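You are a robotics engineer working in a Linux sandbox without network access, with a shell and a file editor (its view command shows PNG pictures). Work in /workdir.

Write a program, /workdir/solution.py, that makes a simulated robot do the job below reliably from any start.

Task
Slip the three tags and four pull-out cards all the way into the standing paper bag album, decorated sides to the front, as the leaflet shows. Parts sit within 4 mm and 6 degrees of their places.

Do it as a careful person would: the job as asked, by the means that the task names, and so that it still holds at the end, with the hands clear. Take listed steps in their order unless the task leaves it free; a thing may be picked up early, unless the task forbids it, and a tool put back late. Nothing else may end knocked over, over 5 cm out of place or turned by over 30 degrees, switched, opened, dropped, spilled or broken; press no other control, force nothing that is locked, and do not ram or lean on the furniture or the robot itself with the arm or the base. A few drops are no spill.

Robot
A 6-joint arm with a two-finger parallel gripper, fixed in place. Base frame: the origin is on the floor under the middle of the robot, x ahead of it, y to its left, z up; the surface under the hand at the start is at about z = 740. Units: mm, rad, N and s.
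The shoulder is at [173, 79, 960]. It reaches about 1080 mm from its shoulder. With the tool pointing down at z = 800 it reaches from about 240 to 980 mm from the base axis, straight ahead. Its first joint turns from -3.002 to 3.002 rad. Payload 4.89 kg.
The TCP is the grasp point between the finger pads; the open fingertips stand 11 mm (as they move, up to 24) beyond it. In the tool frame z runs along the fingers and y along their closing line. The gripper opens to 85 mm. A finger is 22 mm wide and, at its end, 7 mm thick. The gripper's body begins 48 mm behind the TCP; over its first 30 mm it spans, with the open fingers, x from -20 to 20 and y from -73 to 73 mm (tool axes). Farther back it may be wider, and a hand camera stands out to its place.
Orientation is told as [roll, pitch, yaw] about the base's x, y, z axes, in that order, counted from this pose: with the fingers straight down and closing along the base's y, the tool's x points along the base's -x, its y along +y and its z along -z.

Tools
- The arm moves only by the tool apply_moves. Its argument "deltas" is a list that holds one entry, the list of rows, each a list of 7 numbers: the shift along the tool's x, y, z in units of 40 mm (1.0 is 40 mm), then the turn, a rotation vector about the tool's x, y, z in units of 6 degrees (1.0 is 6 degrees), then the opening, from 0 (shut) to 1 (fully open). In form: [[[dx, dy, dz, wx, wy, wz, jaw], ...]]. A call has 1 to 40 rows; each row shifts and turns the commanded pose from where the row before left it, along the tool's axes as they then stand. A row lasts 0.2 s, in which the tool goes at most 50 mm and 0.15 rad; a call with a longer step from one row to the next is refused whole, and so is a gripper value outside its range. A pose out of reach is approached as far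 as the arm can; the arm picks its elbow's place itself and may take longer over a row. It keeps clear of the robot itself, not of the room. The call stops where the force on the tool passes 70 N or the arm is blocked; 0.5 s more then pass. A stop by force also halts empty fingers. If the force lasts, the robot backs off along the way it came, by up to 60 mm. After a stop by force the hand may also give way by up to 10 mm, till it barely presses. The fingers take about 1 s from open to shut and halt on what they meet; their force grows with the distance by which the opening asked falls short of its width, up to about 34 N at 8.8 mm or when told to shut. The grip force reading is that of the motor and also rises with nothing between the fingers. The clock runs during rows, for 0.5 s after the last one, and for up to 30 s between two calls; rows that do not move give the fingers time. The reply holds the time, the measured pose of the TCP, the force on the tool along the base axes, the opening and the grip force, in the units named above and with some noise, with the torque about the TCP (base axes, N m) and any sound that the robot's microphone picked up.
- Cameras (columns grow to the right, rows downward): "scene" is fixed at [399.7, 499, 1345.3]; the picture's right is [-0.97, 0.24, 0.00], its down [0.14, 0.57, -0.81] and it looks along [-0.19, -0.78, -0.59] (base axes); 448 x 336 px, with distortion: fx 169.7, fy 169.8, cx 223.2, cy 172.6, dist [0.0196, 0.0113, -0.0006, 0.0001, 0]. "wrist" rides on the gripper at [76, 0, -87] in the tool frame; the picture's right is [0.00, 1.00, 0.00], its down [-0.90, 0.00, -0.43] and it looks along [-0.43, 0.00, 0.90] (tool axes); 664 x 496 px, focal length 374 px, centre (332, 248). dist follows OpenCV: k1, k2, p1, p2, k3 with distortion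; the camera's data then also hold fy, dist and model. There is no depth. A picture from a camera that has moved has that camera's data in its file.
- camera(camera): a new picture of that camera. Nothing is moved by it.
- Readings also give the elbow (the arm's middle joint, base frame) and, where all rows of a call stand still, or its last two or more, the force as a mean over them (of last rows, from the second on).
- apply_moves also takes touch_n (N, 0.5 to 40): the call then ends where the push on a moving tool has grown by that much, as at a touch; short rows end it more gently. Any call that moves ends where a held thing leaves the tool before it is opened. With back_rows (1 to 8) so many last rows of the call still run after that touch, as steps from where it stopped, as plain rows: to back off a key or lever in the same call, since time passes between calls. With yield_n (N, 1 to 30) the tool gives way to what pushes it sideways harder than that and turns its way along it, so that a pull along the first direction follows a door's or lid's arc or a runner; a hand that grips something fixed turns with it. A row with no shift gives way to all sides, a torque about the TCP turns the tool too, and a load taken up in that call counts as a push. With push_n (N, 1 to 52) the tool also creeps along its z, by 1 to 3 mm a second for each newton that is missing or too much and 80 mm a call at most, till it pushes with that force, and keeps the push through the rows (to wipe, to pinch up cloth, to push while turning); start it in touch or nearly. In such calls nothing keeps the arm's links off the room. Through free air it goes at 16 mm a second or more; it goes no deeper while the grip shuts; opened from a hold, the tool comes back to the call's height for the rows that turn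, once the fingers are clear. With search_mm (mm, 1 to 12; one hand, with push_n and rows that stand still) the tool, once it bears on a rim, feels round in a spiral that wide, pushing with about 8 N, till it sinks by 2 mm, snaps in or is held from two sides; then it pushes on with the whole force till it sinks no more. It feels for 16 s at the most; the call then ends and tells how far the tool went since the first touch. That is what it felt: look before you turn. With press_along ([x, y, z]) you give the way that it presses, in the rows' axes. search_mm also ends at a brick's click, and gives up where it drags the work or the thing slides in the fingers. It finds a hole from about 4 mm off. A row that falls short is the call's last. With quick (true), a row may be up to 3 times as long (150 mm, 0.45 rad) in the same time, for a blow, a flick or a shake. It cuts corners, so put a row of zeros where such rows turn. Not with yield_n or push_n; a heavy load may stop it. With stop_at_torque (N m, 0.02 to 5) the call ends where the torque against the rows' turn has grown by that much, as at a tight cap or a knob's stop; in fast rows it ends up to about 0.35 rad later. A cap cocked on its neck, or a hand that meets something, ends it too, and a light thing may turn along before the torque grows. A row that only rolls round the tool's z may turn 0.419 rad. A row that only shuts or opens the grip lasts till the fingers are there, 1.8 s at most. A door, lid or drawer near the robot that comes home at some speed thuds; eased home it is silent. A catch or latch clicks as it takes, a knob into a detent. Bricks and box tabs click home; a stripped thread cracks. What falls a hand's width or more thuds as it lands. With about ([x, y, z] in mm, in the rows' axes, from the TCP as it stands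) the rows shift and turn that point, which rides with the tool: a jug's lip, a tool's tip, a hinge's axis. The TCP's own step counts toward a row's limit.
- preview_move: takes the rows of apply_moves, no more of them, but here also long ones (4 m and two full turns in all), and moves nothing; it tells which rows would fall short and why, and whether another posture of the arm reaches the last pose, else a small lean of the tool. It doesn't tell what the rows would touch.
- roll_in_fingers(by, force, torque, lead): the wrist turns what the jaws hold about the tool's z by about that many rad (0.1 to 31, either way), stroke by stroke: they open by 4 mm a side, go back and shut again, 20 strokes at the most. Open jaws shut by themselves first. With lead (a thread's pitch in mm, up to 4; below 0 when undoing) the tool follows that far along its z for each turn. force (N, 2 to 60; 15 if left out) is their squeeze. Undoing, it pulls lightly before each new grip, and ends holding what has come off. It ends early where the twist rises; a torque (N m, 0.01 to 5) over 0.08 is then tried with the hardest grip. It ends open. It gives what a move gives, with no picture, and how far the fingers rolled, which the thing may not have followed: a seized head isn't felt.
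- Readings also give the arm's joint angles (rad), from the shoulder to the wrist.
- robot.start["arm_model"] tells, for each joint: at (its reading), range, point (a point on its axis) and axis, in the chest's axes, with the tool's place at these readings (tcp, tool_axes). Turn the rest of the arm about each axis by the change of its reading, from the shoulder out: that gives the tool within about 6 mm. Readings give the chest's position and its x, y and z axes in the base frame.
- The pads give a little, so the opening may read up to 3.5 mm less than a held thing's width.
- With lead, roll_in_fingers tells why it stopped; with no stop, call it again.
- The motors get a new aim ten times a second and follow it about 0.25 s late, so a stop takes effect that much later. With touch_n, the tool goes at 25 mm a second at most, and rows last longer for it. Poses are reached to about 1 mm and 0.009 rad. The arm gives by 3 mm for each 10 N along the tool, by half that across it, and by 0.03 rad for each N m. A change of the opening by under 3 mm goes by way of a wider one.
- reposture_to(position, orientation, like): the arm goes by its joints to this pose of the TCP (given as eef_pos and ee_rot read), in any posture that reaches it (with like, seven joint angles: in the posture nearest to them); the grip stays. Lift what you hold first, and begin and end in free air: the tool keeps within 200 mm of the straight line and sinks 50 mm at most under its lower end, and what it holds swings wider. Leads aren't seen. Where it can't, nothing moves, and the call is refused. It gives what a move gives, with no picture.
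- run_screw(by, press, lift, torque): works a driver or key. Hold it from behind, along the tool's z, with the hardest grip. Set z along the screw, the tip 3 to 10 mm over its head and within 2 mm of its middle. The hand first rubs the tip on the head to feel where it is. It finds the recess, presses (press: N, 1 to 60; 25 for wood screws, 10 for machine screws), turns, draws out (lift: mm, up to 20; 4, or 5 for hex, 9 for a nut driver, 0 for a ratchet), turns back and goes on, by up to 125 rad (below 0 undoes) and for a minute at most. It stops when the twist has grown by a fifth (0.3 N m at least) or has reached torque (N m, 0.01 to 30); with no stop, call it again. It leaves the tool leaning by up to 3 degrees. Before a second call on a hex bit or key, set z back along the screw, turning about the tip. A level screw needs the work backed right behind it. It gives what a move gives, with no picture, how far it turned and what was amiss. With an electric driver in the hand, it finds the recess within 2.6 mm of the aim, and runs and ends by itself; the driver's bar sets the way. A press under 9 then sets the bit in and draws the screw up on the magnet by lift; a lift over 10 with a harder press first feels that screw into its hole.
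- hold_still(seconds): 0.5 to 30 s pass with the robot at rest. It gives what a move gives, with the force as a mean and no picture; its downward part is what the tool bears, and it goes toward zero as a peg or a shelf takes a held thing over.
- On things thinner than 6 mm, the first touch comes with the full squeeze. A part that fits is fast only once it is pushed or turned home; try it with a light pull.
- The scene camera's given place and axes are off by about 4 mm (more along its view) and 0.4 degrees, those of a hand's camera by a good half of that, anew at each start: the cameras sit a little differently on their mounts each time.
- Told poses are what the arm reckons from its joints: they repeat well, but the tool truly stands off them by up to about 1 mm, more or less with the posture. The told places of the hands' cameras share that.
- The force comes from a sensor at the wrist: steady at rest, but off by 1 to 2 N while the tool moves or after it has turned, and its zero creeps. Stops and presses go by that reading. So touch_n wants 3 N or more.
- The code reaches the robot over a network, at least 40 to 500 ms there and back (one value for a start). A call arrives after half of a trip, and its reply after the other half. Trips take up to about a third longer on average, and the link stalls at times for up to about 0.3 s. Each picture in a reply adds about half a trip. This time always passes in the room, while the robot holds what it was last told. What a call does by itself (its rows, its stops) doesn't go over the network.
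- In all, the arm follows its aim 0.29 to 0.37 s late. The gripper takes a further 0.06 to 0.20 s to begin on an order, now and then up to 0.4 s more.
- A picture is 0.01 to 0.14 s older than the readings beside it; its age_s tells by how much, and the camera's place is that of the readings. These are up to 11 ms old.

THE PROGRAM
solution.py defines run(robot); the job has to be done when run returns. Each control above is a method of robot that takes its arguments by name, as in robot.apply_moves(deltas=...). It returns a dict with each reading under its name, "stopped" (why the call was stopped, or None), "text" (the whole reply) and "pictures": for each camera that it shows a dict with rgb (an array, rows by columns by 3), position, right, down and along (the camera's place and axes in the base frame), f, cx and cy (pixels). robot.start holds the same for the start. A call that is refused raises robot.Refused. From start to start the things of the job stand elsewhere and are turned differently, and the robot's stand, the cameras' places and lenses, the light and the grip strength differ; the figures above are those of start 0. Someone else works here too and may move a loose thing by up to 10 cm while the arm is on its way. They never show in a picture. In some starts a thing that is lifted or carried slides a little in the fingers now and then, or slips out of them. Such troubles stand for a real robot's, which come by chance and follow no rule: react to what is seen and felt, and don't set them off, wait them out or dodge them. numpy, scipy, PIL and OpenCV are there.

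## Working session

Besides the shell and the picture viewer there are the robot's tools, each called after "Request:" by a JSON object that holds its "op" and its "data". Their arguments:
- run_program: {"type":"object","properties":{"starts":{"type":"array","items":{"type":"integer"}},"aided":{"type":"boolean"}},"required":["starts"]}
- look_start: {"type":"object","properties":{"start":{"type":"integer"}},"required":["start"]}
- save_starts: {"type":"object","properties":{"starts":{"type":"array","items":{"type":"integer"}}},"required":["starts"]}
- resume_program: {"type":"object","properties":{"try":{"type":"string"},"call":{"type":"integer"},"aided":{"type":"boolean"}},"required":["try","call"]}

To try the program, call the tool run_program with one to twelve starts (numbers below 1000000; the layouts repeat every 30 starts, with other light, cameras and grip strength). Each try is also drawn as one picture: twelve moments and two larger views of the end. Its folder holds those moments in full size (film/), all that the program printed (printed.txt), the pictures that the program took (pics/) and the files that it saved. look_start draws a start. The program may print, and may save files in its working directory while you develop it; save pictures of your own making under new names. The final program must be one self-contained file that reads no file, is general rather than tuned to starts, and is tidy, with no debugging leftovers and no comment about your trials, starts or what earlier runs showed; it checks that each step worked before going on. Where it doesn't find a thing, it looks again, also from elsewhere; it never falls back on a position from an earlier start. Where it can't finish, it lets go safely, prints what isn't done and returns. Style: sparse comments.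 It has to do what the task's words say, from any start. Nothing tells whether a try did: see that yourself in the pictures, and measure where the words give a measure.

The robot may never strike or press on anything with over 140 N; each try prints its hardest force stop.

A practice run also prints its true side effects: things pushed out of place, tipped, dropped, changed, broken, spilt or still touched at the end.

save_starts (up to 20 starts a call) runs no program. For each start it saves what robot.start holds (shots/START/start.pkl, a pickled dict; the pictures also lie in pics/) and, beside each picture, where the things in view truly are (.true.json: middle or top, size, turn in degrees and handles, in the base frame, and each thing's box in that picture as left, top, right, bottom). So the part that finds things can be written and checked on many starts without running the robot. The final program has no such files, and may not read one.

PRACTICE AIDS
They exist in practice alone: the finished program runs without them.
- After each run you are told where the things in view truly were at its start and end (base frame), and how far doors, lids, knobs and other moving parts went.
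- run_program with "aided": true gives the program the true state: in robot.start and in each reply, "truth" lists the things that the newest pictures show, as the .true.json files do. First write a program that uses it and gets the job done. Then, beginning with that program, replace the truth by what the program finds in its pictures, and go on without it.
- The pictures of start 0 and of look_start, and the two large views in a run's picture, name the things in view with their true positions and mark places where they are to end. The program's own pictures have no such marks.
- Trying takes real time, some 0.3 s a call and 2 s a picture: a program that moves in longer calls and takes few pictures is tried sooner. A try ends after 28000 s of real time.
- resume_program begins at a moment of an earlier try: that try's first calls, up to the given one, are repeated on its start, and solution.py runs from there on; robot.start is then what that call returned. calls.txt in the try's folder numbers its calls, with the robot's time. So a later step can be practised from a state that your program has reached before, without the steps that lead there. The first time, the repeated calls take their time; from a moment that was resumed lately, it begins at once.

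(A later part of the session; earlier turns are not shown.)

```bash
cd /workdir && ls && wc -l src/*.py && cat src/a_model.py src/b_board.py
```

```text
dev
pics
runs
shots
solution.py
src
start0
   90 src/a_model.py
  205 src/b_board.py
  164 src/c_things.py
   66 src/d_arm.py
  209 src/e_job.py
  734 total
"""Fills a zigzag paper bag album with three tags and four pull-out cards.

Frames are 4x4 matrices in mm. The board, its stands, the pages and the parts
all have x to the right, y to the back and z up, as seen from the front.
"""
from collections import namedtuple

import cv2
import numpy as np
from numpy.linalg import inv
from scipy.ndimage import gaussian_filter1d, maximum_filter1d
from scipy.optimize import least_squares, linear_sum_assignment
from scipy.spatial.transform import Rotation


def frame(x=0.0, y=0.0, z=0.0, rx=0.0, ry=0.0, rz=0.0):
    """A shift in mm and a rotation vector in degrees."""
    T = np.eye(4)
    T[:3, :3] = Rotation.from_rotvec([rx, ry, rz], degrees=True).as_matrix()
    T[:3, 3] = x, y, z
    return T


def apply(T, points):
    return np.asarray(points, float) @ T[:3, :3].T + T[:3, 3]


def between(A, B):
    """The shift and rotation vector that lead from A to B, in A's axes."""
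    T = inv(A) @ B
    return np.r_[T[:3, 3], Rotation.from_matrix(T[:3, :3]).as_rotvec(degrees=True)]


def near(A, B, mm, degrees):
    return np.all(np.linalg.norm(between(A, B).reshape(2, 3), axis=1) < (mm, degrees))


def lattice(*axes):
    return np.stack(np.meshgrid(*axes, indexing="ij"), -1).reshape(-1, len(axes)).astype(float)


# The board: a cutting mat with an inch grid, seven slotted stands and the album.
MAT_HEIGHT = 758.0
MAT_HALF = np.array([345.0, 165.0])
PITCH = 25.4
GRID = (PITCH * np.arange(-12.5, 13), PITCH * np.arange(-6, 7))
ALBUM = frame(y=55)
PAGES = [frame(x=99.53 * (i - 1.5), rz=18 * (-1) ** i) for i in range(4)]
BACK_RIM = (0, 2.6, 116)
THICKNESS = 1.6

# frame: the middle of a slot's floor. The heights above it are those of its mouth, of the wall
# behind it and of what the fingertips must stay over. berth: the gap kept in passing that wall.
Slot = namedtuple("Slot", "frame mouth wall top berth")
POCKET = Slot(frame(-19, -5.35, 32), mouth=44, wall=78, top=84, berth=2.5)
BAG = Slot(frame(z=4), mouth=106, wall=112, top=112, berth=0.7)


def stands(x, ys):
    return [Slot(frame(x, y), mouth=20, wall=20, top=20, berth=0) for y in ys]


# patch: a bit of the face in the part's own colour. corner: where its right edge ends, seen
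# from the hand. grip: where the fingertips go.
Kind = namedtuple("Kind", "outline patch corner grip stands slot")
TAG = Kind(
    outline=[(-16.2, 0), (-21.1, 2.1), (-23.2, 7), (-23.2, 90), (-13, 104),
             (13, 104), (23.2, 90), (23.2, 7), (21.1, 2.1), (16.2, 0)],
    patch=(0, 0, 96), corner=(22.9, 0, 5.2), grip=(0, 0, 60),
    stands=stands(265, (-95, -20, 55)), slot=POCKET)
CARD = Kind(
    outline=[(-36.2, 0), (-41.1, 2.1), (-43.2, 7), (-43.2, 104), (11, 104), (11, 119), (14.2, 126.8),
             (22, 130), (31.2, 130), (39, 126.8), (42.2, 119), (42.2, 104), (43.2, 102), (43.2, 7),
             (41.1, 2.1), (36.2, 0)],
    patch=(27, 0, 121), corner=(42.8, 0, 5.2), grip=(22, 0, 87),
    stands=stands(-275, (-105, -37, 31, 99)), slot=BAG)
TAB_ROOT = (42.2, 0, 105.2)

# The leaflet's steps; tint is the logarithm of the colour, less its mean.
Part = namedtuple("Part", "name kind page tint")
PARTS = [
    Part("lace tag", TAG, 0, (0.06, 0.0, -0.06)),
    Part("daisy tag", TAG, 1, (0.45, 0.25, -0.7)),
    Part("button tag", TAG, 2, (-0.6, 0.3, 0.3)),
    Part("floral card", CARD, 0, (0.85, -0.35, -0.5)),
    Part("fern card", CARD, 1, (-0.1, 0.5, -0.4)),
    Part("dotted card", CARD, 2, (-0.55, 0.05, 0.5)),
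    Part("striped card", CARD, 3, (0.8, 0.05, -0.85)),
]
KRAFT = (0.3, 0.05, -0.35)

def sample(image, pixels):
    """Bilinear values at pixels of any shape; zero outside the picture."""
    flat = pixels.reshape(-1, 2).astype(np.float32)
    padded = np.resize(flat, (len(flat) // 1024 + 1, 1024, 2))
    values = cv2.remap(image, padded, None, cv2.INTER_LINEAR)
    values = values.reshape(-1, *image.shape[2:])[:len(flat)]
    return values.reshape(pixels.shape[:-1] + image.shape[2:])


def blur(image, sigma):
    return cv2.GaussianBlur(image, (0, 0), sigma)


def peaks(rows):
    """Place (in fractional steps) and height of the highest inner value of each row."""
    i = np.arange(len(rows))
    k = 1 + np.argmax(rows[:, 1:-1], axis=1)
    a, b, c = rows[i, k - 1], rows[i, k], rows[i, k + 1]
    return k + np.clip(0.5 * (a - c) / np.minimum(a - 2 * b + c, -1e-9), -1, 1), b


class View:
    """A wrist picture; told is the camera's frame as the arm reckons it."""

    def __init__(self, picture, mount):
        self.rgb = np.asarray(picture["rgb"], np.float32)
        self.log = np.log(blur(self.rgb, 0.7) + 8)
        u, _, vt = np.linalg.svd(np.column_stack([picture[k] for k in ("right", "down", "along")]))
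        self.told = frame(*picture["position"])
        self.told[:3, :3] = u @ vt
        self.mount = mount
        self.f = picture["f"]
        self.centre = np.array([picture["cx"], picture["cy"]]) - 0.5
        smooth = blur(self.log, 1.0)
        light = smooth.mean(axis=2)
        tint = smooth - light[..., None]
        pale = (light > np.median(light)) & (np.linalg.norm(tint, axis=2) < 0.35)
        self.cast = np.median(tint[pale], axis=0) if pale.any() else np.zeros(3)
        self.balanced = np.float32(self.rgb / np.exp(self.cast))
        chroma = np.linalg.norm(tint - self.cast, axis=2)
        self.coloured = np.float32((chroma > 0.28) & (light > 3.3))
        self.plain = np.float32((chroma < 0.16) & (light > 4.1))
        black = np.float32((chroma < 0.2) & (light < 4.1))
        black[:int(picture["cy"])] = 0
        self.fingers = cv2.dilate(cv2.erode(black, np.ones((9, 9))), np.ones((15, 15)))

    @property
    def pose(self):
        return self.told @ self.mount

    def project(self, T, points):
        q = apply(inv(self.pose) @ T, points)
        return q[..., :2] / np.maximum(q[..., 2:], 1.0) * self.f + self.centre

    def on_plane(self, T, pixels):
        """Where the pixels' rays meet the plane z = 0 of a frame."""
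        C = inv(T) @ self.pose
        rays = np.c_[(pixels - self.centre) / self.f, np.ones(len(pixels))] @ C[:3, :3].T
        return C[:2, 3] - rays[:, :2] * C[2, 3] / rays[:, 2:]

    def inside(self, pixels):
        return np.all((pixels > 2) & (pixels < np.array(self.rgb.shape[1::-1]) - 3), axis=-1)

    def hidden(self, pixels):
        return sample(self.fingers, pixels) > 0


def grid_marks(view, board, reach, lines=GRID):
    """Finds the grid line along each cell side, up to reach mm from where it is expected.

    Rows hold the pixel, the axis across the line, the line's place and pixels per mm.
    """
    step, flank = 0.25, 14
    across = step * np.arange(-int(reach / step) - flank, int(reach / step) + flank + 1)
    light = view.log.mean(axis=2)
    marks = []
    for axis in (0, 1):
        normal, tangent = np.eye(3)[axis], np.eye(3)[1 - axis]
        sides = lattice(lines[axis], lines[1 - axis][:-1] + PITCH / 2) @ [normal, tangent]
        sides = sides[view.inside(view.project(board, sides))]
        patch = across[:, None, None] * normal + np.linspace(-9, 9, 16)[:, None] * tangent
        pixels = view.project(board, sides[:, None, None] + patch)
        if not len(sides):
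            continue
        clear = sample(view.plain, pixels).mean(axis=(1, 2)) > 0.97
        sides, pixels = sides[clear], pixels[clear]
        if not len(sides):
            continue
        profile = sample(light, pixels).mean(axis=2)
        ridge = -16 * gaussian_filter1d(profile - profile.mean(axis=1, keepdims=True), 4, order=2)
        place, height = peaks(ridge[:, flank:-flank])
        i, k = np.arange(len(sides)), np.round(place).astype(int) + flank
        rise = np.sort([profile[i, k] - profile[i, k + s] for s in (-12, 12)], axis=0)
        good = (height > 0.005) & (rise[0] > 0.2 * rise[1]) & (rise[0] > 0.005) & (rise[1] < 0.35)
        a, b = pixels[:, -1, 8] - pixels[:, 0, 8], pixels[:, 0, -1] - pixels[:, 0, 0]
        scale = np.abs(a[:, 0] * b[:, 1] - a[:, 1] * b[:, 0]) / np.linalg.norm(b, axis=1)
        found = view.project(board, sides + (across[flank] + step * place)[:, None] * normal)
        rows = np.c_[found, np.full(len(sides), axis), sides[:, axis], scale / np.ptp(across)]
        marks.append(rows[good & (rows[:, 4] > 0.45)])
    return np.concatenate(marks) if marks else np.zeros((0, 5))


def grid_errors(view, board, marks):
    """How far the marks lie from their lines, in units of their uncertainty."""
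    places = view.on_plane(board, marks[:, :2])[np.arange(len(marks)), marks[:, 2].astype(int)]
    return (places - marks[:, 3]) / np.hypot(0.2, 0.2 / marks[:, 4])


def track_board(view, board, spread=(3, 3, 0.5, 0.03, 0.03, 0.3), reaches=(4, 2)):
    """Refines the board's frame from its grid; None if the grid is not where it should be."""
    spread, change = np.array(spread), np.zeros(6)
    for reach in reaches:
        marks = grid_marks(view, board @ frame(*change * spread), reach)
        if len(marks) < 16:
            return None
        fit = least_squares(
            lambda c: np.r_[grid_errors(view, board @ frame(*c * spread), marks), c],
            change, loss="soft_l1")
        change = fit.x
    close = np.abs(fit.fun[:-6]) < 2
    if close.mean() < 0.65 or min(np.sum(close & (marks[:, 2] == axis)) for axis in (0, 1)) < 6:
        return None
    return board @ frame(*change * spread)


def calibrate(views, board):
    """Fits the camera's place on its mount together with the board's frame."""
    spread = np.array([4, 4, 6, 0.4, 0.4, 0.4, 10, 10, 10, 0.3, 0.3, 2])
    change = np.zeros(12)

    def settle(c):
        for view in views:
            view.mount = frame(*(c * spread)[:6])
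        return board @ frame(*(c * spread)[6:])

    def errors(c):
        T = settle(c)
        return np.concatenate([grid_errors(v, T, m) for v, m in zip(views, marks)] + [c])

    for count, reach in [(n + 1, 10) for n in range(len(views))] + [(len(views), 4), (len(views), 2)]:
        T = settle(change)
        marks = [grid_marks(view, T, reach) for view in views[:count]]
        change = least_squares(errors, change, loss="soft_l1").x
    close = np.abs(errors(change)[:-12]) < 2
    if len(close) < 150 or close.mean() < 0.65:
        return None
    return settle(change), views[0].mount


def grid_frame(view):
    """A frame on a crossing of the mat's grid, found from the grid's spectrum."""
    step, size = 1.5, 2048
    level = frame(z=MAT_HEIGHT)
    eye = view.pose[:3, 3]
    middle = view.on_plane(level, view.centre[None] - [0, 60])[0]
    span = step * np.arange(-300, 300)
    ground = (lattice(span, span, [0]) + [*middle, 0]).reshape(600, 600, 3)
    pixels = view.project(level, ground)
    plain = cv2.erode(view.plain, np.ones((7, 7)), borderValue=0)
    light = sample(view.log.mean(axis=2), pixels)
    ridge = np.clip(light - blur(light, 2), -0.03, 0.03) * sample(plain, pixels)
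    spectrum = np.abs(np.fft.fftshift(np.fft.fft2(ridge, (size, size)))).astype(np.float32).T
    angle, pitch = lattice(np.radians(np.arange(-45, 45, 0.1)), PITCH * np.arange(0.9, 1.1, 0.002)).T
    power = [sum(sample(spectrum, size / 2 + (n * size * step / pitch)[:, None]
                        * np.c_[np.cos(angle + a), np.sin(angle + a)]) for n in (1, 2, 3, 4))
             for a in (0, np.pi / 2)]
    best = np.argmax(power[0] * power[1])
    turned = frame(*middle, MAT_HEIGHT, rz=np.degrees(angle[best]))
    phase = apply(inv(turned), ground)[..., :2] / pitch[best] % 1
    folded = [np.histogram(phase[..., a], 50, (0, 1), weights=ridge)[0] for a in (0, 1)]
    offset = (np.argmax(gaussian_filter1d(folded, 2, mode="wrap"), axis=1) + 0.5) / 50 * pitch[best]
    crossing = eye + (apply(turned, [*offset, 0]) - eye) * PITCH / pitch[best]
    return frame(*crossing, rz=np.degrees(angle[best]))


def search_board(view):
    """The board's likeliest frame in one picture and the share of its furniture seen there."""
    crossing = grid_frame(view)
    lines = PITCH * np.arange(-18, 19)
    marks = grid_marks(view, crossing, 8, (lines, lines))
    places = view.on_plane(crossing, marks[:, :2])
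    places = places[np.abs(places[np.arange(len(marks)), marks[:, 2].astype(int)] - marks[:, 3]) < 1.5]
    company = np.sum(np.linalg.norm(places[:, None] - places, axis=2) < 1.2 * PITCH, axis=1)
    places = places[company >= 6]
    if len(places) < 10:
        return None, 0.0
    places = apply(crossing, np.c_[places, np.zeros(len(places))])
    vote = view.coloured - view.plain
    furniture = [apply(ALBUM @ page, lattice(np.linspace(-45, 45, 7), [0], [8, 40, 75, 108]))
                 for page in PAGES]
    furniture += [apply(stand.frame, lattice(kind.corner[0] * np.linspace(-1, 1, 7), [-4, 4], [14]))
                  for kind in (TAG, CARD) for stand in kind.stands]
    furniture = np.concatenate(furniture)
    shifts = PITCH * lattice(np.arange(-24.5, 25), np.arange(-18, 19), [0])
    best = (-np.inf, None)
    for quarter in range(4):
        T = crossing @ frame(rz=90 * quarter)
        score = sample(vote, view.project(T, shifts[:, None] + furniture)).sum(axis=1)
        beyond = np.abs(apply(inv(T), places)[:, :2] - shifts[:, None, :2]) > MAT_HALF
        score -= 4 * beyond.any(axis=2).sum(axis=1)
        if score.max() > best[0]:
            best = (score.max(), T @ frame(*shifts[np.argmax(score)]))
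    return best[1], best[0] / len(furniture)
```

```bash
cd /workdir && cat src/c_things.py
```

```text
STEP = 0.25


def pieces(corners, length):
    """Cuts a line through the corners into short straight pieces."""
    ends = [np.linspace(a, b, 2 + int(np.linalg.norm(b - a) / length))
            for a, b in zip(corners[:-1], corners[1:])]
    return np.concatenate([np.stack([e[:-1], e[1:]], axis=1) for e in ends])


def fit_edges(view, T, edges, reach, rate):
    """Moves a frame by up to reach till its edges lie on the picture's.

    rate turns the colours across each edge, from its left to its right, into votes of 0 to 1.
    Returns the frame and the share of the edges that are seen there.
    """
    reach = np.array(reach, float)
    ends = view.project(T, edges)
    shown = view.inside(ends).all(axis=1) & ~view.hidden(ends).any(axis=1)
    if shown.sum() < max(5, len(edges) / 3):
        return T, 0.0
    edges, ends = edges[shown], ends[shown]
    along = ends[:, 1] - ends[:, 0]
    normal = along[:, ::-1] * [-1, 1] / np.linalg.norm(along, axis=1, keepdims=True)
    moves = np.diag(reach)[reach > 0]
    middle = edges.mean(axis=1)
    effect = np.array([np.sum(normal * (view.project(T @ frame(*m), middle)
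                                        - view.project(T @ frame(*-m), middle)), axis=1) / 2
                       for m in moves])
    half = int((np.abs(effect).sum(axis=0).max() + 8) / STEP)
    line = ends[:, :1] + np.linspace(0.1, 0.9, 12)[:, None] * along[:, None]
    across = STEP * np.arange(-half, half + 1)[:, None] * normal[:, None]
    strength = rate(sample(view.balanced, line[:, None] + across[:, :, None]).mean(axis=2))

    def votes(changes):
        index = np.clip(np.rint(changes @ effect / STEP).astype(int) + half, 0, 2 * half)
        return strength[np.arange(len(edges)), index]

    counts = 2 * np.ceil(np.abs(effect).max(axis=1) / 0.8).astype(int) + 1
    tries = lattice(*[np.linspace(-1, 1, n) for n in counts])
    best = tries[np.argmax(votes(tries).mean(axis=1))]
    tries = best + lattice(*[np.linspace(-2, 2, 13) / (n - 1) for n in counts])
    best = tries[np.argmax(votes(tries).mean(axis=1))]
    return T @ frame(*best @ moves), np.mean(votes(best) > 0.4)


def fit_album(view, album):
    """The album's frame from the tan tops of its back walls, seen from above."""
    def rate(colours):
        tan = colours[..., 0] - colours[..., 2]
        ridge = -gaussian_filter1d(tan - tan.mean(axis=1, keepdims=True), 1.1 / STEP, order=2) / STEP ** 2
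        return np.maximum(ridge, 0) / (ridge.max(axis=1, keepdims=True) + 1)

    edges = [pieces(apply(page, np.add(BACK_RIM, [(-42, 0, 0), (42, 0, 0)])), 9) for page in PAGES]
    return fit_edges(view, album, np.concatenate(edges), (3, 1.3, 0, 0, 0, 0.5), rate)


def tints(colours):
    log = np.log(colours + 8)
    return log - log.mean(axis=-1, keepdims=True)


def tint_gap(colours, tint):
    """An angle that grows with the difference in hue, less so with that in saturation."""
    found = tints(colours)
    sizes = (np.sum(found ** 2, axis=-1) + 0.09) * (np.dot(tint, tint) + 0.09)
    return np.arccos(np.minimum((found @ tint + 0.09) / np.sqrt(sizes), 1))


def patch_colour(view, T, kind):
    patch = lattice(np.linspace(-7, 7, 8), [0], np.linspace(-3, 3, 4)) + kind.patch
    return np.median(sample(view.balanced, view.project(T, patch)), axis=0)


def silhouette(view, T, kind):
    """A part's outline, clockwise in the picture, each piece on the face that bounds it there."""
    edges = pieces(np.insert(kind.outline + kind.outline[:1], 1, 0, axis=1), 7)
    sight = (inv(T) @ view.pose)[:3, 3] - edges[:, 0]
    outward = np.cross(edges[:, 1] - edges[:, 0], [0, 1, 0])
    far = np.sign(np.sum(sight * outward, axis=1)) * -np.sign(sight[:, 1])
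    edges[..., 1] = far[:, None] * THICKNESS / 2
    return edges if sight[0, 1] < 0 else edges[:, ::-1]


def outline_votes(colours, tint):
    """Votes for steps that have the tint on their right and something else on their left."""
    slope = np.linalg.norm(gaussian_filter1d(colours, 0.8 / STEP, axis=1, order=1), axis=2) / STEP
    inner, outer = (np.roll(colours, int(shift / STEP), axis=1) for shift in (-2.5, 2.5))
    alike = np.clip(2.2 - tint_gap(inner, tint) / 0.25, 0, 1)
    tinted = np.linalg.norm(tints(inner) - tints(outer), axis=2)
    slope *= alike * (0.5 + np.minimum(tinted / 0.3, 1))
    return slope / (maximum_filter1d(slope, int(6 / STEP), axis=1) + 2)


def fit_part(view, holder, depth, part, reach):
    """The frame of a part that stands in a slot so deep; None if it is not there."""
    edges = silhouette(view, holder, part.kind)
    T, seen = fit_edges(view, holder, edges[edges[..., 2].min(axis=1) > depth + 2], reach,
                        lambda colours: outline_votes(colours, part.tint))
    return T if seen > 0.62 and tint_gap(patch_colour(view, T, part.kind), part.tint) < 0.45 else None


def fan(view, start, end, rows, columns):
    """Colours and pixels of lines that set out beside start and meet at end."""
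    length = np.linalg.norm(end - start)
    along = (end - start) / length
    aside = np.outer(1 - rows / length, columns)
    pixels = start + rows[:, None, None] * along + aside[..., None] * along[::-1] * [1, -1]
    return sample(view.balanced, pixels), pixels


def find_corner(view, T, kind):
    """The pixel where the right edge of a held part ends, against the mat."""
    corner = np.array(kind.corner)
    tip, root = view.project(T, [corner, [corner[0], 0, kind.grip[2] + 15]])
    rows = np.arange(-60, 40, STEP)
    pixels = fan(view, tip, root, rows, np.arange(-8, 8.1, STEP))[1]
    image = cv2.GaussianBlur(view.balanced, (5, 3), 0.8, sigmaY=0.5)
    ground = (sample(image, pixels - [4, 0]) + sample(image, pixels + [4, 0])) / 2
    ridge = (sample(image, pixels) - ground) / (ground.mean(axis=1, keepdims=True) + 8)
    ridge -= 0.6 * ridge.mean(axis=2, keepdims=True)
    size = np.linalg.norm(gaussian_filter1d(ridge, 1 / STEP, axis=0), axis=2)
    column = 4 + np.argmax(size[rows > 5, 4:-4].mean(axis=0))
    contrast = np.median(size[rows > 5, column])
    row = np.argmin(np.cumsum(np.minimum(size[:, column] / max(0.4 * contrast, 0.045), 2) - 1))
    if contrast < 0.05 or not 16 < row < len(rows) - 80:
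        return None
    end = ridge[row + 8:row + 56, column - 4:column + 5].mean(axis=0)
    best = np.argmax(np.linalg.norm(end, axis=1))
    column += best - 4
    rise = gaussian_filter1d(ridge[:, column] @ end[best], 1.2 / STEP, order=1)
    return pixels[row - 16 + np.argmax(rise[row - 16:row + 17]), column]


def find_tab(view, T, tint):
    """The pixel on a held card's right edge where kraft gives way to the tab's colour."""
    low, high = view.project(T, np.add(TAB_ROOT, [(0, 0, -42), (0, 0, 9)]))
    colours, pixels = fan(view, low, high, np.arange(0, np.linalg.norm(high - low), STEP), [-1, 0, 1])
    rise = gaussian_filter1d(tints(colours.mean(axis=1)) @ np.subtract(tint, KRAFT), 1.5 / STEP, order=1)
    return pixels[np.argmax(rise), 1]


def fit_held(view, T, part):
    """The frame of a part that was gripped at T and may since have slid; a card also swings."""
    kind = part.kind
    corner = find_corner(view, T, kind)
    pivot = frame(*kind.grip) @ frame(z=15)
    spread = np.array([0.2, 0.6, 12, 0.4, 5 if kind is CARD else 0, 0])

    def moved(c):
        return T @ pivot @ frame(*c * spread) @ inv(pivot)

    def errors(c, tab):
        tip, root = view.project(moved(c), [kind.corner, TAB_ROOT])
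        return np.r_[c, [] if corner is None else (tip - corner) / (0.2, 0.5),
                     [] if tab is None else root[1] - tab[1]]

    change = least_squares(errors, np.zeros(6), args=(None,)).x
    if kind is CARD:
        tab = find_tab(view, moved(change * [0, 1, 0, 1, 0, 0]), part.tint)
        change = least_squares(errors, change, args=(tab,)).x
    return moved(change)
```

```bash
cd /workdir && cat src/d_arm.py src/e_job.py; cat dev/build.sh dev/logger.py dev/rep.py dev/summ.py
```

```text
class Trouble(Exception):
    """The job cannot go on."""


class Arm:
    """Straight moves of the tool; pose is where the tool is taken to be."""

    def __init__(self, robot):
        self.robot, self.reading = robot, robot.start
        self.pose = self.measured()
        self.opening = min(robot.start["opening"], WIDEST)
        self.mount = np.eye(4)
        self.lens, self.looks = np.eye(4), 0

    def measured(self):
        T = frame(*self.reading["eef_pos"])
        T[:3, :3] = Rotation.from_euler("xyz", self.reading["ee_rot"]).as_matrix()
        return T @ frame(ry=180)

    def look(self):
        """Takes a picture, whose camera frame also tells the tool's pose best."""
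        view = View(self.robot.camera(camera="wrist")["pictures"]["wrist"], self.mount)
        self.looks += 1
        self.lens = self.lens @ frame(*between(self.measured() @ self.lens, view.told) / self.looks)
        self.pose = view.told @ inv(self.lens)
        return view

    def send(self, steps, **options):
        """Runs the rows; False if they were stopped."""
        rows = [[*map(float, s / [40, 40, 40, 6, 6, 6]), self.opening / WIDEST] for s in steps]
        for first in range(0, len(rows), 40):
            self.reading = self.robot.apply_moves(deltas=[rows[first:first + 40]], **options)
            if self.reading["stopped"]:
                self.pose[:3, 3] = self.reading["eef_pos"]
                return False
        return True

    def move(self, *legs, **options):
        """Goes through legs of (pose, mm per row); False if it did not get to the end."""
        path = [self.pose]
        for goal, stride in legs:
            start, way = path[-1], between(path[-1], goal)
            count = int(max(np.linalg.norm(way[:3]) / stride, np.linalg.norm(way[3:]) / 7.5)) + 1
            path += [start @ frame(*way * (i + 1) / count) for i in range(count)]
        self.pose = path[-1].copy()
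        done = self.send([between(a, b) for a, b in zip(path, path[1:] + path[-1:])], **options)
        if not near(self.measured(), self.pose, 6, 2):
            self.pose = self.measured()
            return False
        return done

    def travel(self, goal):
        """A free move; only the loss of a held part may cut it short."""
        held = self.holding
        if not self.move((goal, 40)) and not (held and not self.holding and self.move((goal, 40))):
            raise Trouble("the arm did not get where it was sent")

    def set_opening(self, opening):
        self.opening = opening
        self.send(np.zeros((2, 6)))

    @property
    def holding(self):
        return self.opening == 0 and 0.7 < self.reading["opening"] < 6


def hand(x, y, z, turn=0.0, tip=0.0, lean=0.0):
    """A tool pose with the fingers down and, unless turned, the camera on the right."""
    return frame(x, y, z, tip, lean) @ frame(rz=turn) @ frame(rx=180)


WIDEST, AROUND_PART, JUST_FREE = 85.0, 32.0, 10.0
FINGERTIP = 24.0
CRUISE = 220.0
CARRY = 178.0
AIMS = [(0, 0.4), (0, 1.0), (1.3, 0.6), (-1.3, 0.6), (0, 1.8), (2.6, 0.8), (-2.6, 0.8)]
OVERVIEW = hand(0, -85, 350, -90)
OVER_ALBUM = hand(0, 100, 300, -90, -12)
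CALIBRATION = [hand(0, -140, 260, -90, 20), hand(0, -40, 230, -90, -25), hand(20, -70, 230, -170),
               hand(-120, -70, 230, -45), hand(60, -70, 230, 0, 0, -20), hand(40, -70, 230, 0, 0, 20)]
LOOKOUTS = [frame(x, y, MAT_HEIGHT, rz=-90) @ hand(0, 0, 400, -90)
            for x, y in [(560, 0), (560, -250), (560, 250), (400, 0), (720, 0)]]


class Job:
    def __init__(self, robot):
        self.arm = Arm(robot)
        self.board = None
        self.album = ALBUM
        self.stands = {}

    def find_board(self):
        """Looks round till two pictures agree on where the board is."""
        arm = self.arm
        for lookout in [None] + LOOKOUTS:
            if lookout is not None:
                arm.move((lookout, 40))
            guess = search_board(arm.look())[0]
            for _ in range(3):
                if guess is None or guess[0, 1] < 0.5 or not arm.move((guess @ OVERVIEW, 40)):
                    break
                view = arm.look()
                found, score = search_board(view)
                if found is not None and score > 0.4 and near(found, guess, 15, 3):
                    self.board = track_board(view, found, (5, 5, 5, 0.3, 0.3, 1), (6, 3))
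                    if self.board is not None:
                        return view
                guess = found
        raise Trouble("the board was not found")

    def calibrate_camera(self):
        for _ in range(3):
            views = [self.find_board()]
            for pose in CALIBRATION:
                self.arm.move((self.board @ pose, 40))
                views.append(self.arm.look())
            result = calibrate(views, self.board)
            if result is not None:
                self.board, self.arm.mount = result
                return
        raise Trouble("the camera's pictures of the board do not agree")

    def look(self):
        """A picture in which the board has been followed; None if it has left its place."""
        view = self.arm.look()
        board = track_board(view, self.board)
        if board is None:
            return None
        self.board = board
        return view

    def look_from(self, pose):
        """A picture from a pose over the board, wherever the board has got to."""
        for _ in range(3):
            self.arm.travel(self.board @ pose)
            view = self.look()
            if view is not None:
                return view
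            self.rise(350)
            self.find_board()
        raise Trouble("the board's grid cannot be followed")

    def rise(self, height, stride=20):
        gain = MAT_HEIGHT + height - self.arm.pose[2, 3]
        if gain > 0:
            self.arm.move((frame(z=gain) @ self.arm.pose, stride))

    def slot(self, part):
        slot = part.kind.slot
        return slot._replace(frame=self.album @ PAGES[part.page] @ slot.frame)

    def measure_album(self):
        for shift in (0, -20, 20):
            view = self.look_from(frame(shift, shift / 2) @ OVER_ALBUM)
            album, seen = fit_album(view, self.board @ ALBUM)
            if seen > 0.5:
                self.album = inv(self.board) @ album
                return
            self.find_board()
        raise Trouble("the album does not stand in its feet")

    def sort_parts(self, kind):
        """Tells by their colours which part is in which stand."""
        parts = [part for part in PARTS if part.kind is kind]
        middle = np.mean([stand.frame for stand in kind.stands], axis=0)
        view = self.look_from(middle @ hand(-20, -130, 330, tip=22))
        colours = np.array([patch_colour(view, self.board @ stand.frame, kind) for stand in kind.stands])
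        order = linear_sum_assignment([tint_gap(colours, part.tint) for part in parts])[1]
        self.stands.update({part.name: kind.stands[i] for part, i in zip(parts, order)})

    def find_in(self, slot, part):
        """Where the part stands on the floor of a slot, by two pictures that agree; else None."""
        play = np.degrees(2.0 / slot.mouth)
        shifts = []
        for side in (0, 45, -35):
            view = self.look_from(slot.frame @ hand(part.kind.grip[0] - 20 + side, -110,
                                                    CRUISE - slot.frame[2, 3], tip=20))
            found = fit_part(view, self.board @ slot.frame, slot.mouth, part, (3, 1.2, 0, play, 0, 0))
            if found is not None:
                shifts.append(between(self.board @ slot.frame, found)[0])
                if len(shifts) > 1 and np.min(np.diff(sorted(shifts))) < 2:
                    return slot.frame @ frame(np.median(shifts))
        return None

    def take(self, part, place):
        """Draws the part out of its slot; gives its frame in the tool, or None if it is not held."""
        arm = self.arm
        x, _, z = part.kind.grip
        grip = place @ hand(x, 0, z + FINGERTIP)
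        arm.opening = AROUND_PART
        arm.travel(self.board @ frame(z=85) @ grip)
        if self.look() is None:
            return None
        if not arm.move((self.board @ grip, 5), touch_n=5):
            return None
        arm.set_opening(0)
        self.look()
        if not arm.holding:
            return None
        off = between(self.board @ grip, arm.pose)
        arm.move((frame(z=30) @ arm.pose, 10), (frame(z=CARRY - place[2, 3]) @ arm.pose, 30))
        return frame(-off[0], 0, -off[2], ry=-off[4]) @ inv(grip) @ place if arm.holding else None

    def insert(self, part, gripped, slot):
        """Lowers the held part into a slot as far as the fingers allow; False if it does not go in."""
        arm = self.arm
        high = CARRY - slot.frame[2, 3]
        held = gripped

        def at(x, y, z):
            return self.board @ slot.frame @ frame(x, y, z) @ inv(held)

        for dx, dy in AIMS:
            view = self.look_from(slot.frame @ frame(0, -40, high) @ inv(gripped))
            if not arm.holding:
                return False
            trimming = max(0.0, arm.reading["opening"] - THICKNESS)
            held = inv(arm.pose) @ fit_held(view, arm.pose @ frame(y=-trimming / 2) @ gripped, part)
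            arm.move((at(0, -40, high - 15), 15), (at(dx, -slot.berth, high - 15), 15),
                     (at(dx, -slot.berth, high - 30), 5))
            if self.look() is None:
                continue
            clear = arm.move((at(dx, -slot.berth, slot.wall + 9), 3), touch_n=3)
            if clear and self.look() is not None and arm.holding:
                clear = arm.move((at(dx, -slot.berth, slot.wall - 1), 1.5),
                                 (at(dx, dy, max(slot.mouth + 2, slot.wall - 15)), 1.5),
                                 (at(dx, dy, slot.mouth - 8), 1.2), touch_n=3)
                if clear:
                    self.look()
                    end = max(-4, slot.top + 2.5 - apply(inv(held), (0, 0, FINGERTIP))[2])
                    arm.move((at(dx / 2, 0, end + 5), 5), (at(dx / 2, 0, end), 1.2), touch_n=3.5)
                    if between(self.board @ slot.frame, arm.pose @ held)[2] < max(end + 5, slot.mouth - 20):
                        return True
            if not arm.holding:
                return False
            self.rise(at(0, 0, high - 15)[2, 3] - MAT_HEIGHT, 8)
        return False

    def let_go(self):
        if self.arm.opening == 0:
            self.arm.set_opening(JUST_FREE)
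        self.rise(CRUISE, 15)
        self.arm.opening = WIDEST

    def place(self, part):
        if part.name not in self.stands:
            self.sort_parts(part.kind)
        for _ in range(5):
            self.measure_album()
            place = self.find_in(self.stands[part.name], part)
            if place is None:
                raise Trouble(f"the {part.name} is not in its stand")
            held = self.take(part, place)
            if held is not None and not self.insert(part, held, self.slot(part)) and self.arm.holding:
                raise Trouble(f"the {part.name} does not go in")
            self.let_go()
            if held is not None and self.find_in(self.slot(part), part) is not None:
                return
        raise Trouble(f"the {part.name} cannot be held")


def run(robot):
    job = Job(robot)
    left = list(PARTS)
    try:
        job.calibrate_camera()
        while left:
            job.place(left[0])
            left.pop(0)
        print("All tags and cards are in the album.")
    except (Trouble, robot.Refused) as trouble:
        print(f"Stopped: {trouble}. Not in the album: {', '.join(part.name for part in left)}.")
    job.rise(350)
#!/bin/sh
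cd /workdir
cat src/a_model.py src/b_board.py src/c_things.py src/d_arm.py src/e_job.py > dev/clean.py
if [ "$1" = final ]; then cp dev/clean.py solution.py; else cat dev/clean.py dev/logger.py > solution.py; fi
python3 -c "import ast;exec(open('solution.py').read())" && wc -l dev/clean.py


# ---- development logging ----
import pickle, time as _time, traceback
np.set_printoptions(suppress=True, precision=2, linewidth=200)
_L = dict(n=0, truth=None, t=0, f=None)
def _log(*a):
    if _L['f'] is None: _L['f'] = open('log.txt', 'w')
    print(f"{_L['t']:6.1f} #{_L['n']-1}", *a, file=_L['f'], flush=True)
def _short(x):
    if isinstance(x, np.ndarray) and x.shape == (4, 4): return between(np.eye(4), x)
    if isinstance(x, View): return 'view'
    if isinstance(x, Part): return x.name
    if isinstance(x, Kind): return 'TAG' if x is TAG else 'CARD'
    if isinstance(x, tuple): return [_short(y) for y in x]
    if isinstance(x, (float, np.floating)): return round(float(x), 3)
    return x
_CALLS = []
def _keep(x):
    if isinstance(x, View): return ('view', x.n, x.mount)
    if isinstance(x, Part): return ('part', x.name)
    if isinstance(x, Kind): return ('kind', _short(x))
    if callable(x): return None
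    if isinstance(x, Slot): return tuple(x)
    if isinstance(x, list): return [_keep(y) for y in x]
    return x
def _wrap(name, show):
    f = globals()[name]
    def g(*a, **k):
        r = f(*a, **k)
        _CALLS.append((name, [_keep(x) for x in a], r))
        if show: _log(name, show(a, r))
        return r
    globals()[name] = g
_wrap('search_board', lambda a, r: _short(r))
_wrap('track_board', lambda a, r: None if r is None else between(a[1], r))
_wrap('calibrate', lambda a, r: _short(r))
_wrap('fit_edges', lambda a, r: (between(a[1], r[0]), round(r[1], 2)))
_wrap('fit_album', None)
_wrap('fit_part', lambda a, r: (a[3].name, None if r is None else round(float(tint_gap(patch_colour(a[0], r, a[3].kind), a[3].tint)), 2)))
_wrap('find_corner', lambda a, r: r)
_wrap('find_tab', lambda a, r: r)
_wrap('fit_held', lambda a, r: between(a[1], r))
def _method(cls, name):
    f = getattr(cls, name)
    def g(self, *a, **k):
        _log('>>', name, *[_short(x) for x in a if isinstance(x, (Part, Kind))])
        r = f(self, *a, **k)
        _log('<<', name, _short(r))
        return r
    setattr(cls, name, g)
for _n in ('find_board', 'find_in', 'take', 'insert', 'place'):
    _method(Job, _n)
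_look = Arm.look
def _look2(self):
    before = self.pose.copy()
    v = _look(self); v.n = _L['n'] - 1
    _CALLS.append(('look', [v.n], (self.pose.copy(), before)))
    _log('look off', between(before, self.pose))
    return v
Arm.look = _look2
class _Robot:
    def __init__(s, r): s.r = r; s.start = r.start; s.Refused = r.Refused; s.last = r.start
    def __getattr__(s, n): return getattr(s.r, n)
    def camera(s, camera):
        r = s.r.camera(camera=camera)
        d = {k: v for k, v in s.last.items() if k != 'pictures'}
        d['truth'] = r.get('truth'); d['pictures'] = r['pictures']
        pickle.dump(d, open(f"v{_L['n']:03d}.pkl", 'wb')); _L['n'] += 1
        return r
    def apply_moves(s, deltas, **k):
        was = s.last['opening']
        r = s.last = s.r.apply_moves(deltas=deltas, **k); _L['t'] = r['time']
        extra = [l for l in r['text'].split('\n') if l.split(':')[0] not in ('time', 'eef_pos', 'ee_rot', 'force', 'mean force', 'wrist_torque', 'opening', 'grip_force', 'joint angles', 'elbow', 'chest position', 'chest axes', "joints allow a turn about the tool's z of")]
        _log('move', len(deltas[0]), k, r['eef_pos'], 'F', r['force'], 'T', r['wrist_torque'], 'open', r['opening'], [e[:70] for e in extra], 'SLIPPED' if 0.7 < was < 6 and r['opening'] <= 0.7 else '')
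        return r
_run = run
def run(robot):
    try:
        _run(_Robot(robot))
    except Exception:
        print(traceback.format_exc()[-600:])
    pickle.dump(_CALLS, open('fcalls.pkl', 'wb'))
import sys,pickle,glob,os
exec(open('/workdir/dev/clean.py').read())
np.set_printoptions(suppress=True,precision=2,linewidth=200)
BYNAME={p.name:p for p in PARTS}
class Run:
    def __init__(s,d):
        s.d=d; s.calls=pickle.load(open(d+'/fcalls.pkl','rb')); s.views={}
    def data(s,n): return pickle.load(open(f'{s.d}/v{n:03d}.pkl','rb'))
    def view(s,n,mount=None):
        if mount is None: mount=[c for c in s.calls if c[0]=='calibrate'][-1][2][1]
        d=s.data(n); v=View(d['pictures']['wrist'],mount); v.n=n; v.d=d; return v
    def arg(s,x):
        if isinstance(x,tuple) and len(x) and isinstance(x[0],str):
            if x[0]=='view': return s.view(x[1],x[2])
            if x[0]=='part': return BYNAME[x[1]]
            if x[0]=='kind': return TAG if x[1]=='TAG' else CARD
        if isinstance(x,list): return [s.arg(y) for y in x]
        return x
    def each(s,name):
        for c in s.calls:
            if c[0]==name: yield [s.arg(x) for x in c[1]],c[2]
    def board(s,n):
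        b=None
        for c in s.calls:
            if c[0]=='track_board' and c[1][0][1]<=n and c[2] is not None: b=c[2]
        return b
def crop(v,T,edges,size=420,pad=14,gamma=0.7,col=(0,255,255)):
    p=v.project(T,edges); q=p.reshape(-1,2); lo=np.maximum(q.min(0)-pad,0); hi=np.minimum(q.max(0)+pad,[663,495])
    W,H=(size,size) if np.isscalar(size) else size
    k=min(W/(hi-lo)[0],H/(hi-lo)[1]); M=np.array([[k,0,-k*lo[0]],[0,k,-k*lo[1]]])
    im=cv2.warpAffine((255*(v.rgb/255)**gamma).astype(np.uint8),M,(W,H),flags=cv2.INTER_CUBIC)
    for a in q: cv2.circle(im,tuple(np.rint((a-lo)*k*16).astype(int).tolist()),14,col,-1,cv2.LINE_AA,4)
    cv2.putText(im,str(v.n),(3,14),0,0.5,(255,0,255),1)
    return im
def save(fn,ims,cols=1):
    h=max(i.shape[0] for i in ims);w=max(i.shape[1] for i in ims)
    W=np.zeros((h*((len(ims)+cols-1)//cols),w*cols,3),np.uint8)
    for k,im in enumerate(ims): W[h*(k//cols):h*(k//cols)+im.shape[0],w*(k%cols):w*(k%cols)+im.shape[1]]=im
    cv2.imwrite(fn,W[...,::-1])
import sys,re,glob
for d in sorted(sum([glob.glob(a) for a in sys.argv[1:]],[]),key=lambda s:(s.split('_start')[0],int(s.split('start')[-1]))):
    L=open(d+'/log.txt').read().split('\n'); out=[]; 
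    num=lambda s:[float(x) for x in re.findall(r'-?\d+\.\d*',s.replace('float64',''))]
    for i,l in enumerate(L):
        if ' calibrate ' in l: out.append('mount '+str(num(l)[7:])+' z %.1f'%num(l)[3] if 'None' not in l else 'CALFAIL')
        if '>> place' in l: out.append('\n  '+l.split()[4][:4]+':')
        if 'fit_edges' in l and 'fit_part' not in L[i+1]: v=num(l); out.append('alb(%.1f,%.1f|%.2f)'%(v[1],v[2],v[7]))
        elif 'fit_edges' in l: v=num(l); out.append('p(%.1f,%.1f|%.2f%s)'%(v[1],v[3],v[7],' NONE' if 'None' in L[i+1] else ''))
        if 'find_corner None' in l: out.append('nocorner')
        if 'track_board None' in l: out.append('NOTRACK'+l.split()[1])
        if 'fit_held' in l: v=num(l); out.append('h(%.1f,%.1f,%.1f)'%tuple(v[1:4]))
        if 'stopped' in l: v=num(l.split('}')[1]); out.append(('SLIP' if 'left the' in l else 'T')+'%.1f'%(v[2]-758))
        elif 'SLIPPED' in l: out.append('slip')
    print(d,' '.join(out))
```

```bash
cd /workdir && python3 - <<'E'
import re
s=open('src/a_model.py').read()
for a,b in [("(0.06, 0.0, -0.06)","(0.03, 0.0, -0.03)"),("(0.45, 0.25, -0.7)","(0.39, 0.23, -0.62)"),("(-0.6, 0.3, 0.3)","(-0.49, 0.24, 0.25)"),("(0.85, -0.35, -0.5)","(0.78, -0.22, -0.56)"),("(-0.1, 0.5, -0.4)","(-0.05, 0.4, -0.35)"),("(-0.55, 0.05, 0.5)","(-0.49, 0.01, 0.48)"),("(0.8, 0.05, -0.85)","(0.78, 0.21, -0.99)")]:
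    assert a in s; s=s.replace(a,b)
open('src/a_model.py','w').write(s)
s=open('src/c_things.py').read()
s=s.replace("seen > 0.62","seen > 0.55")
open('src/c_things.py','w').write(s)
E
dev/build.sh; ls runs | tail -30
```

```text
734 dev/clean.py
008_start9
009_start18
009_start4
010_start18
011_start10
011_start12
011_start13
011_start14
011_start15
011_start16
011_start17
011_start19
011_start20
011_start21
011_start6
011_start8
012_start6
013_start18
014_start10
014_start13
014_start18
014_start21
014_start22
014_start23
014_start24
014_start25
014_start26
014_start27
014_start6
014_start8
```

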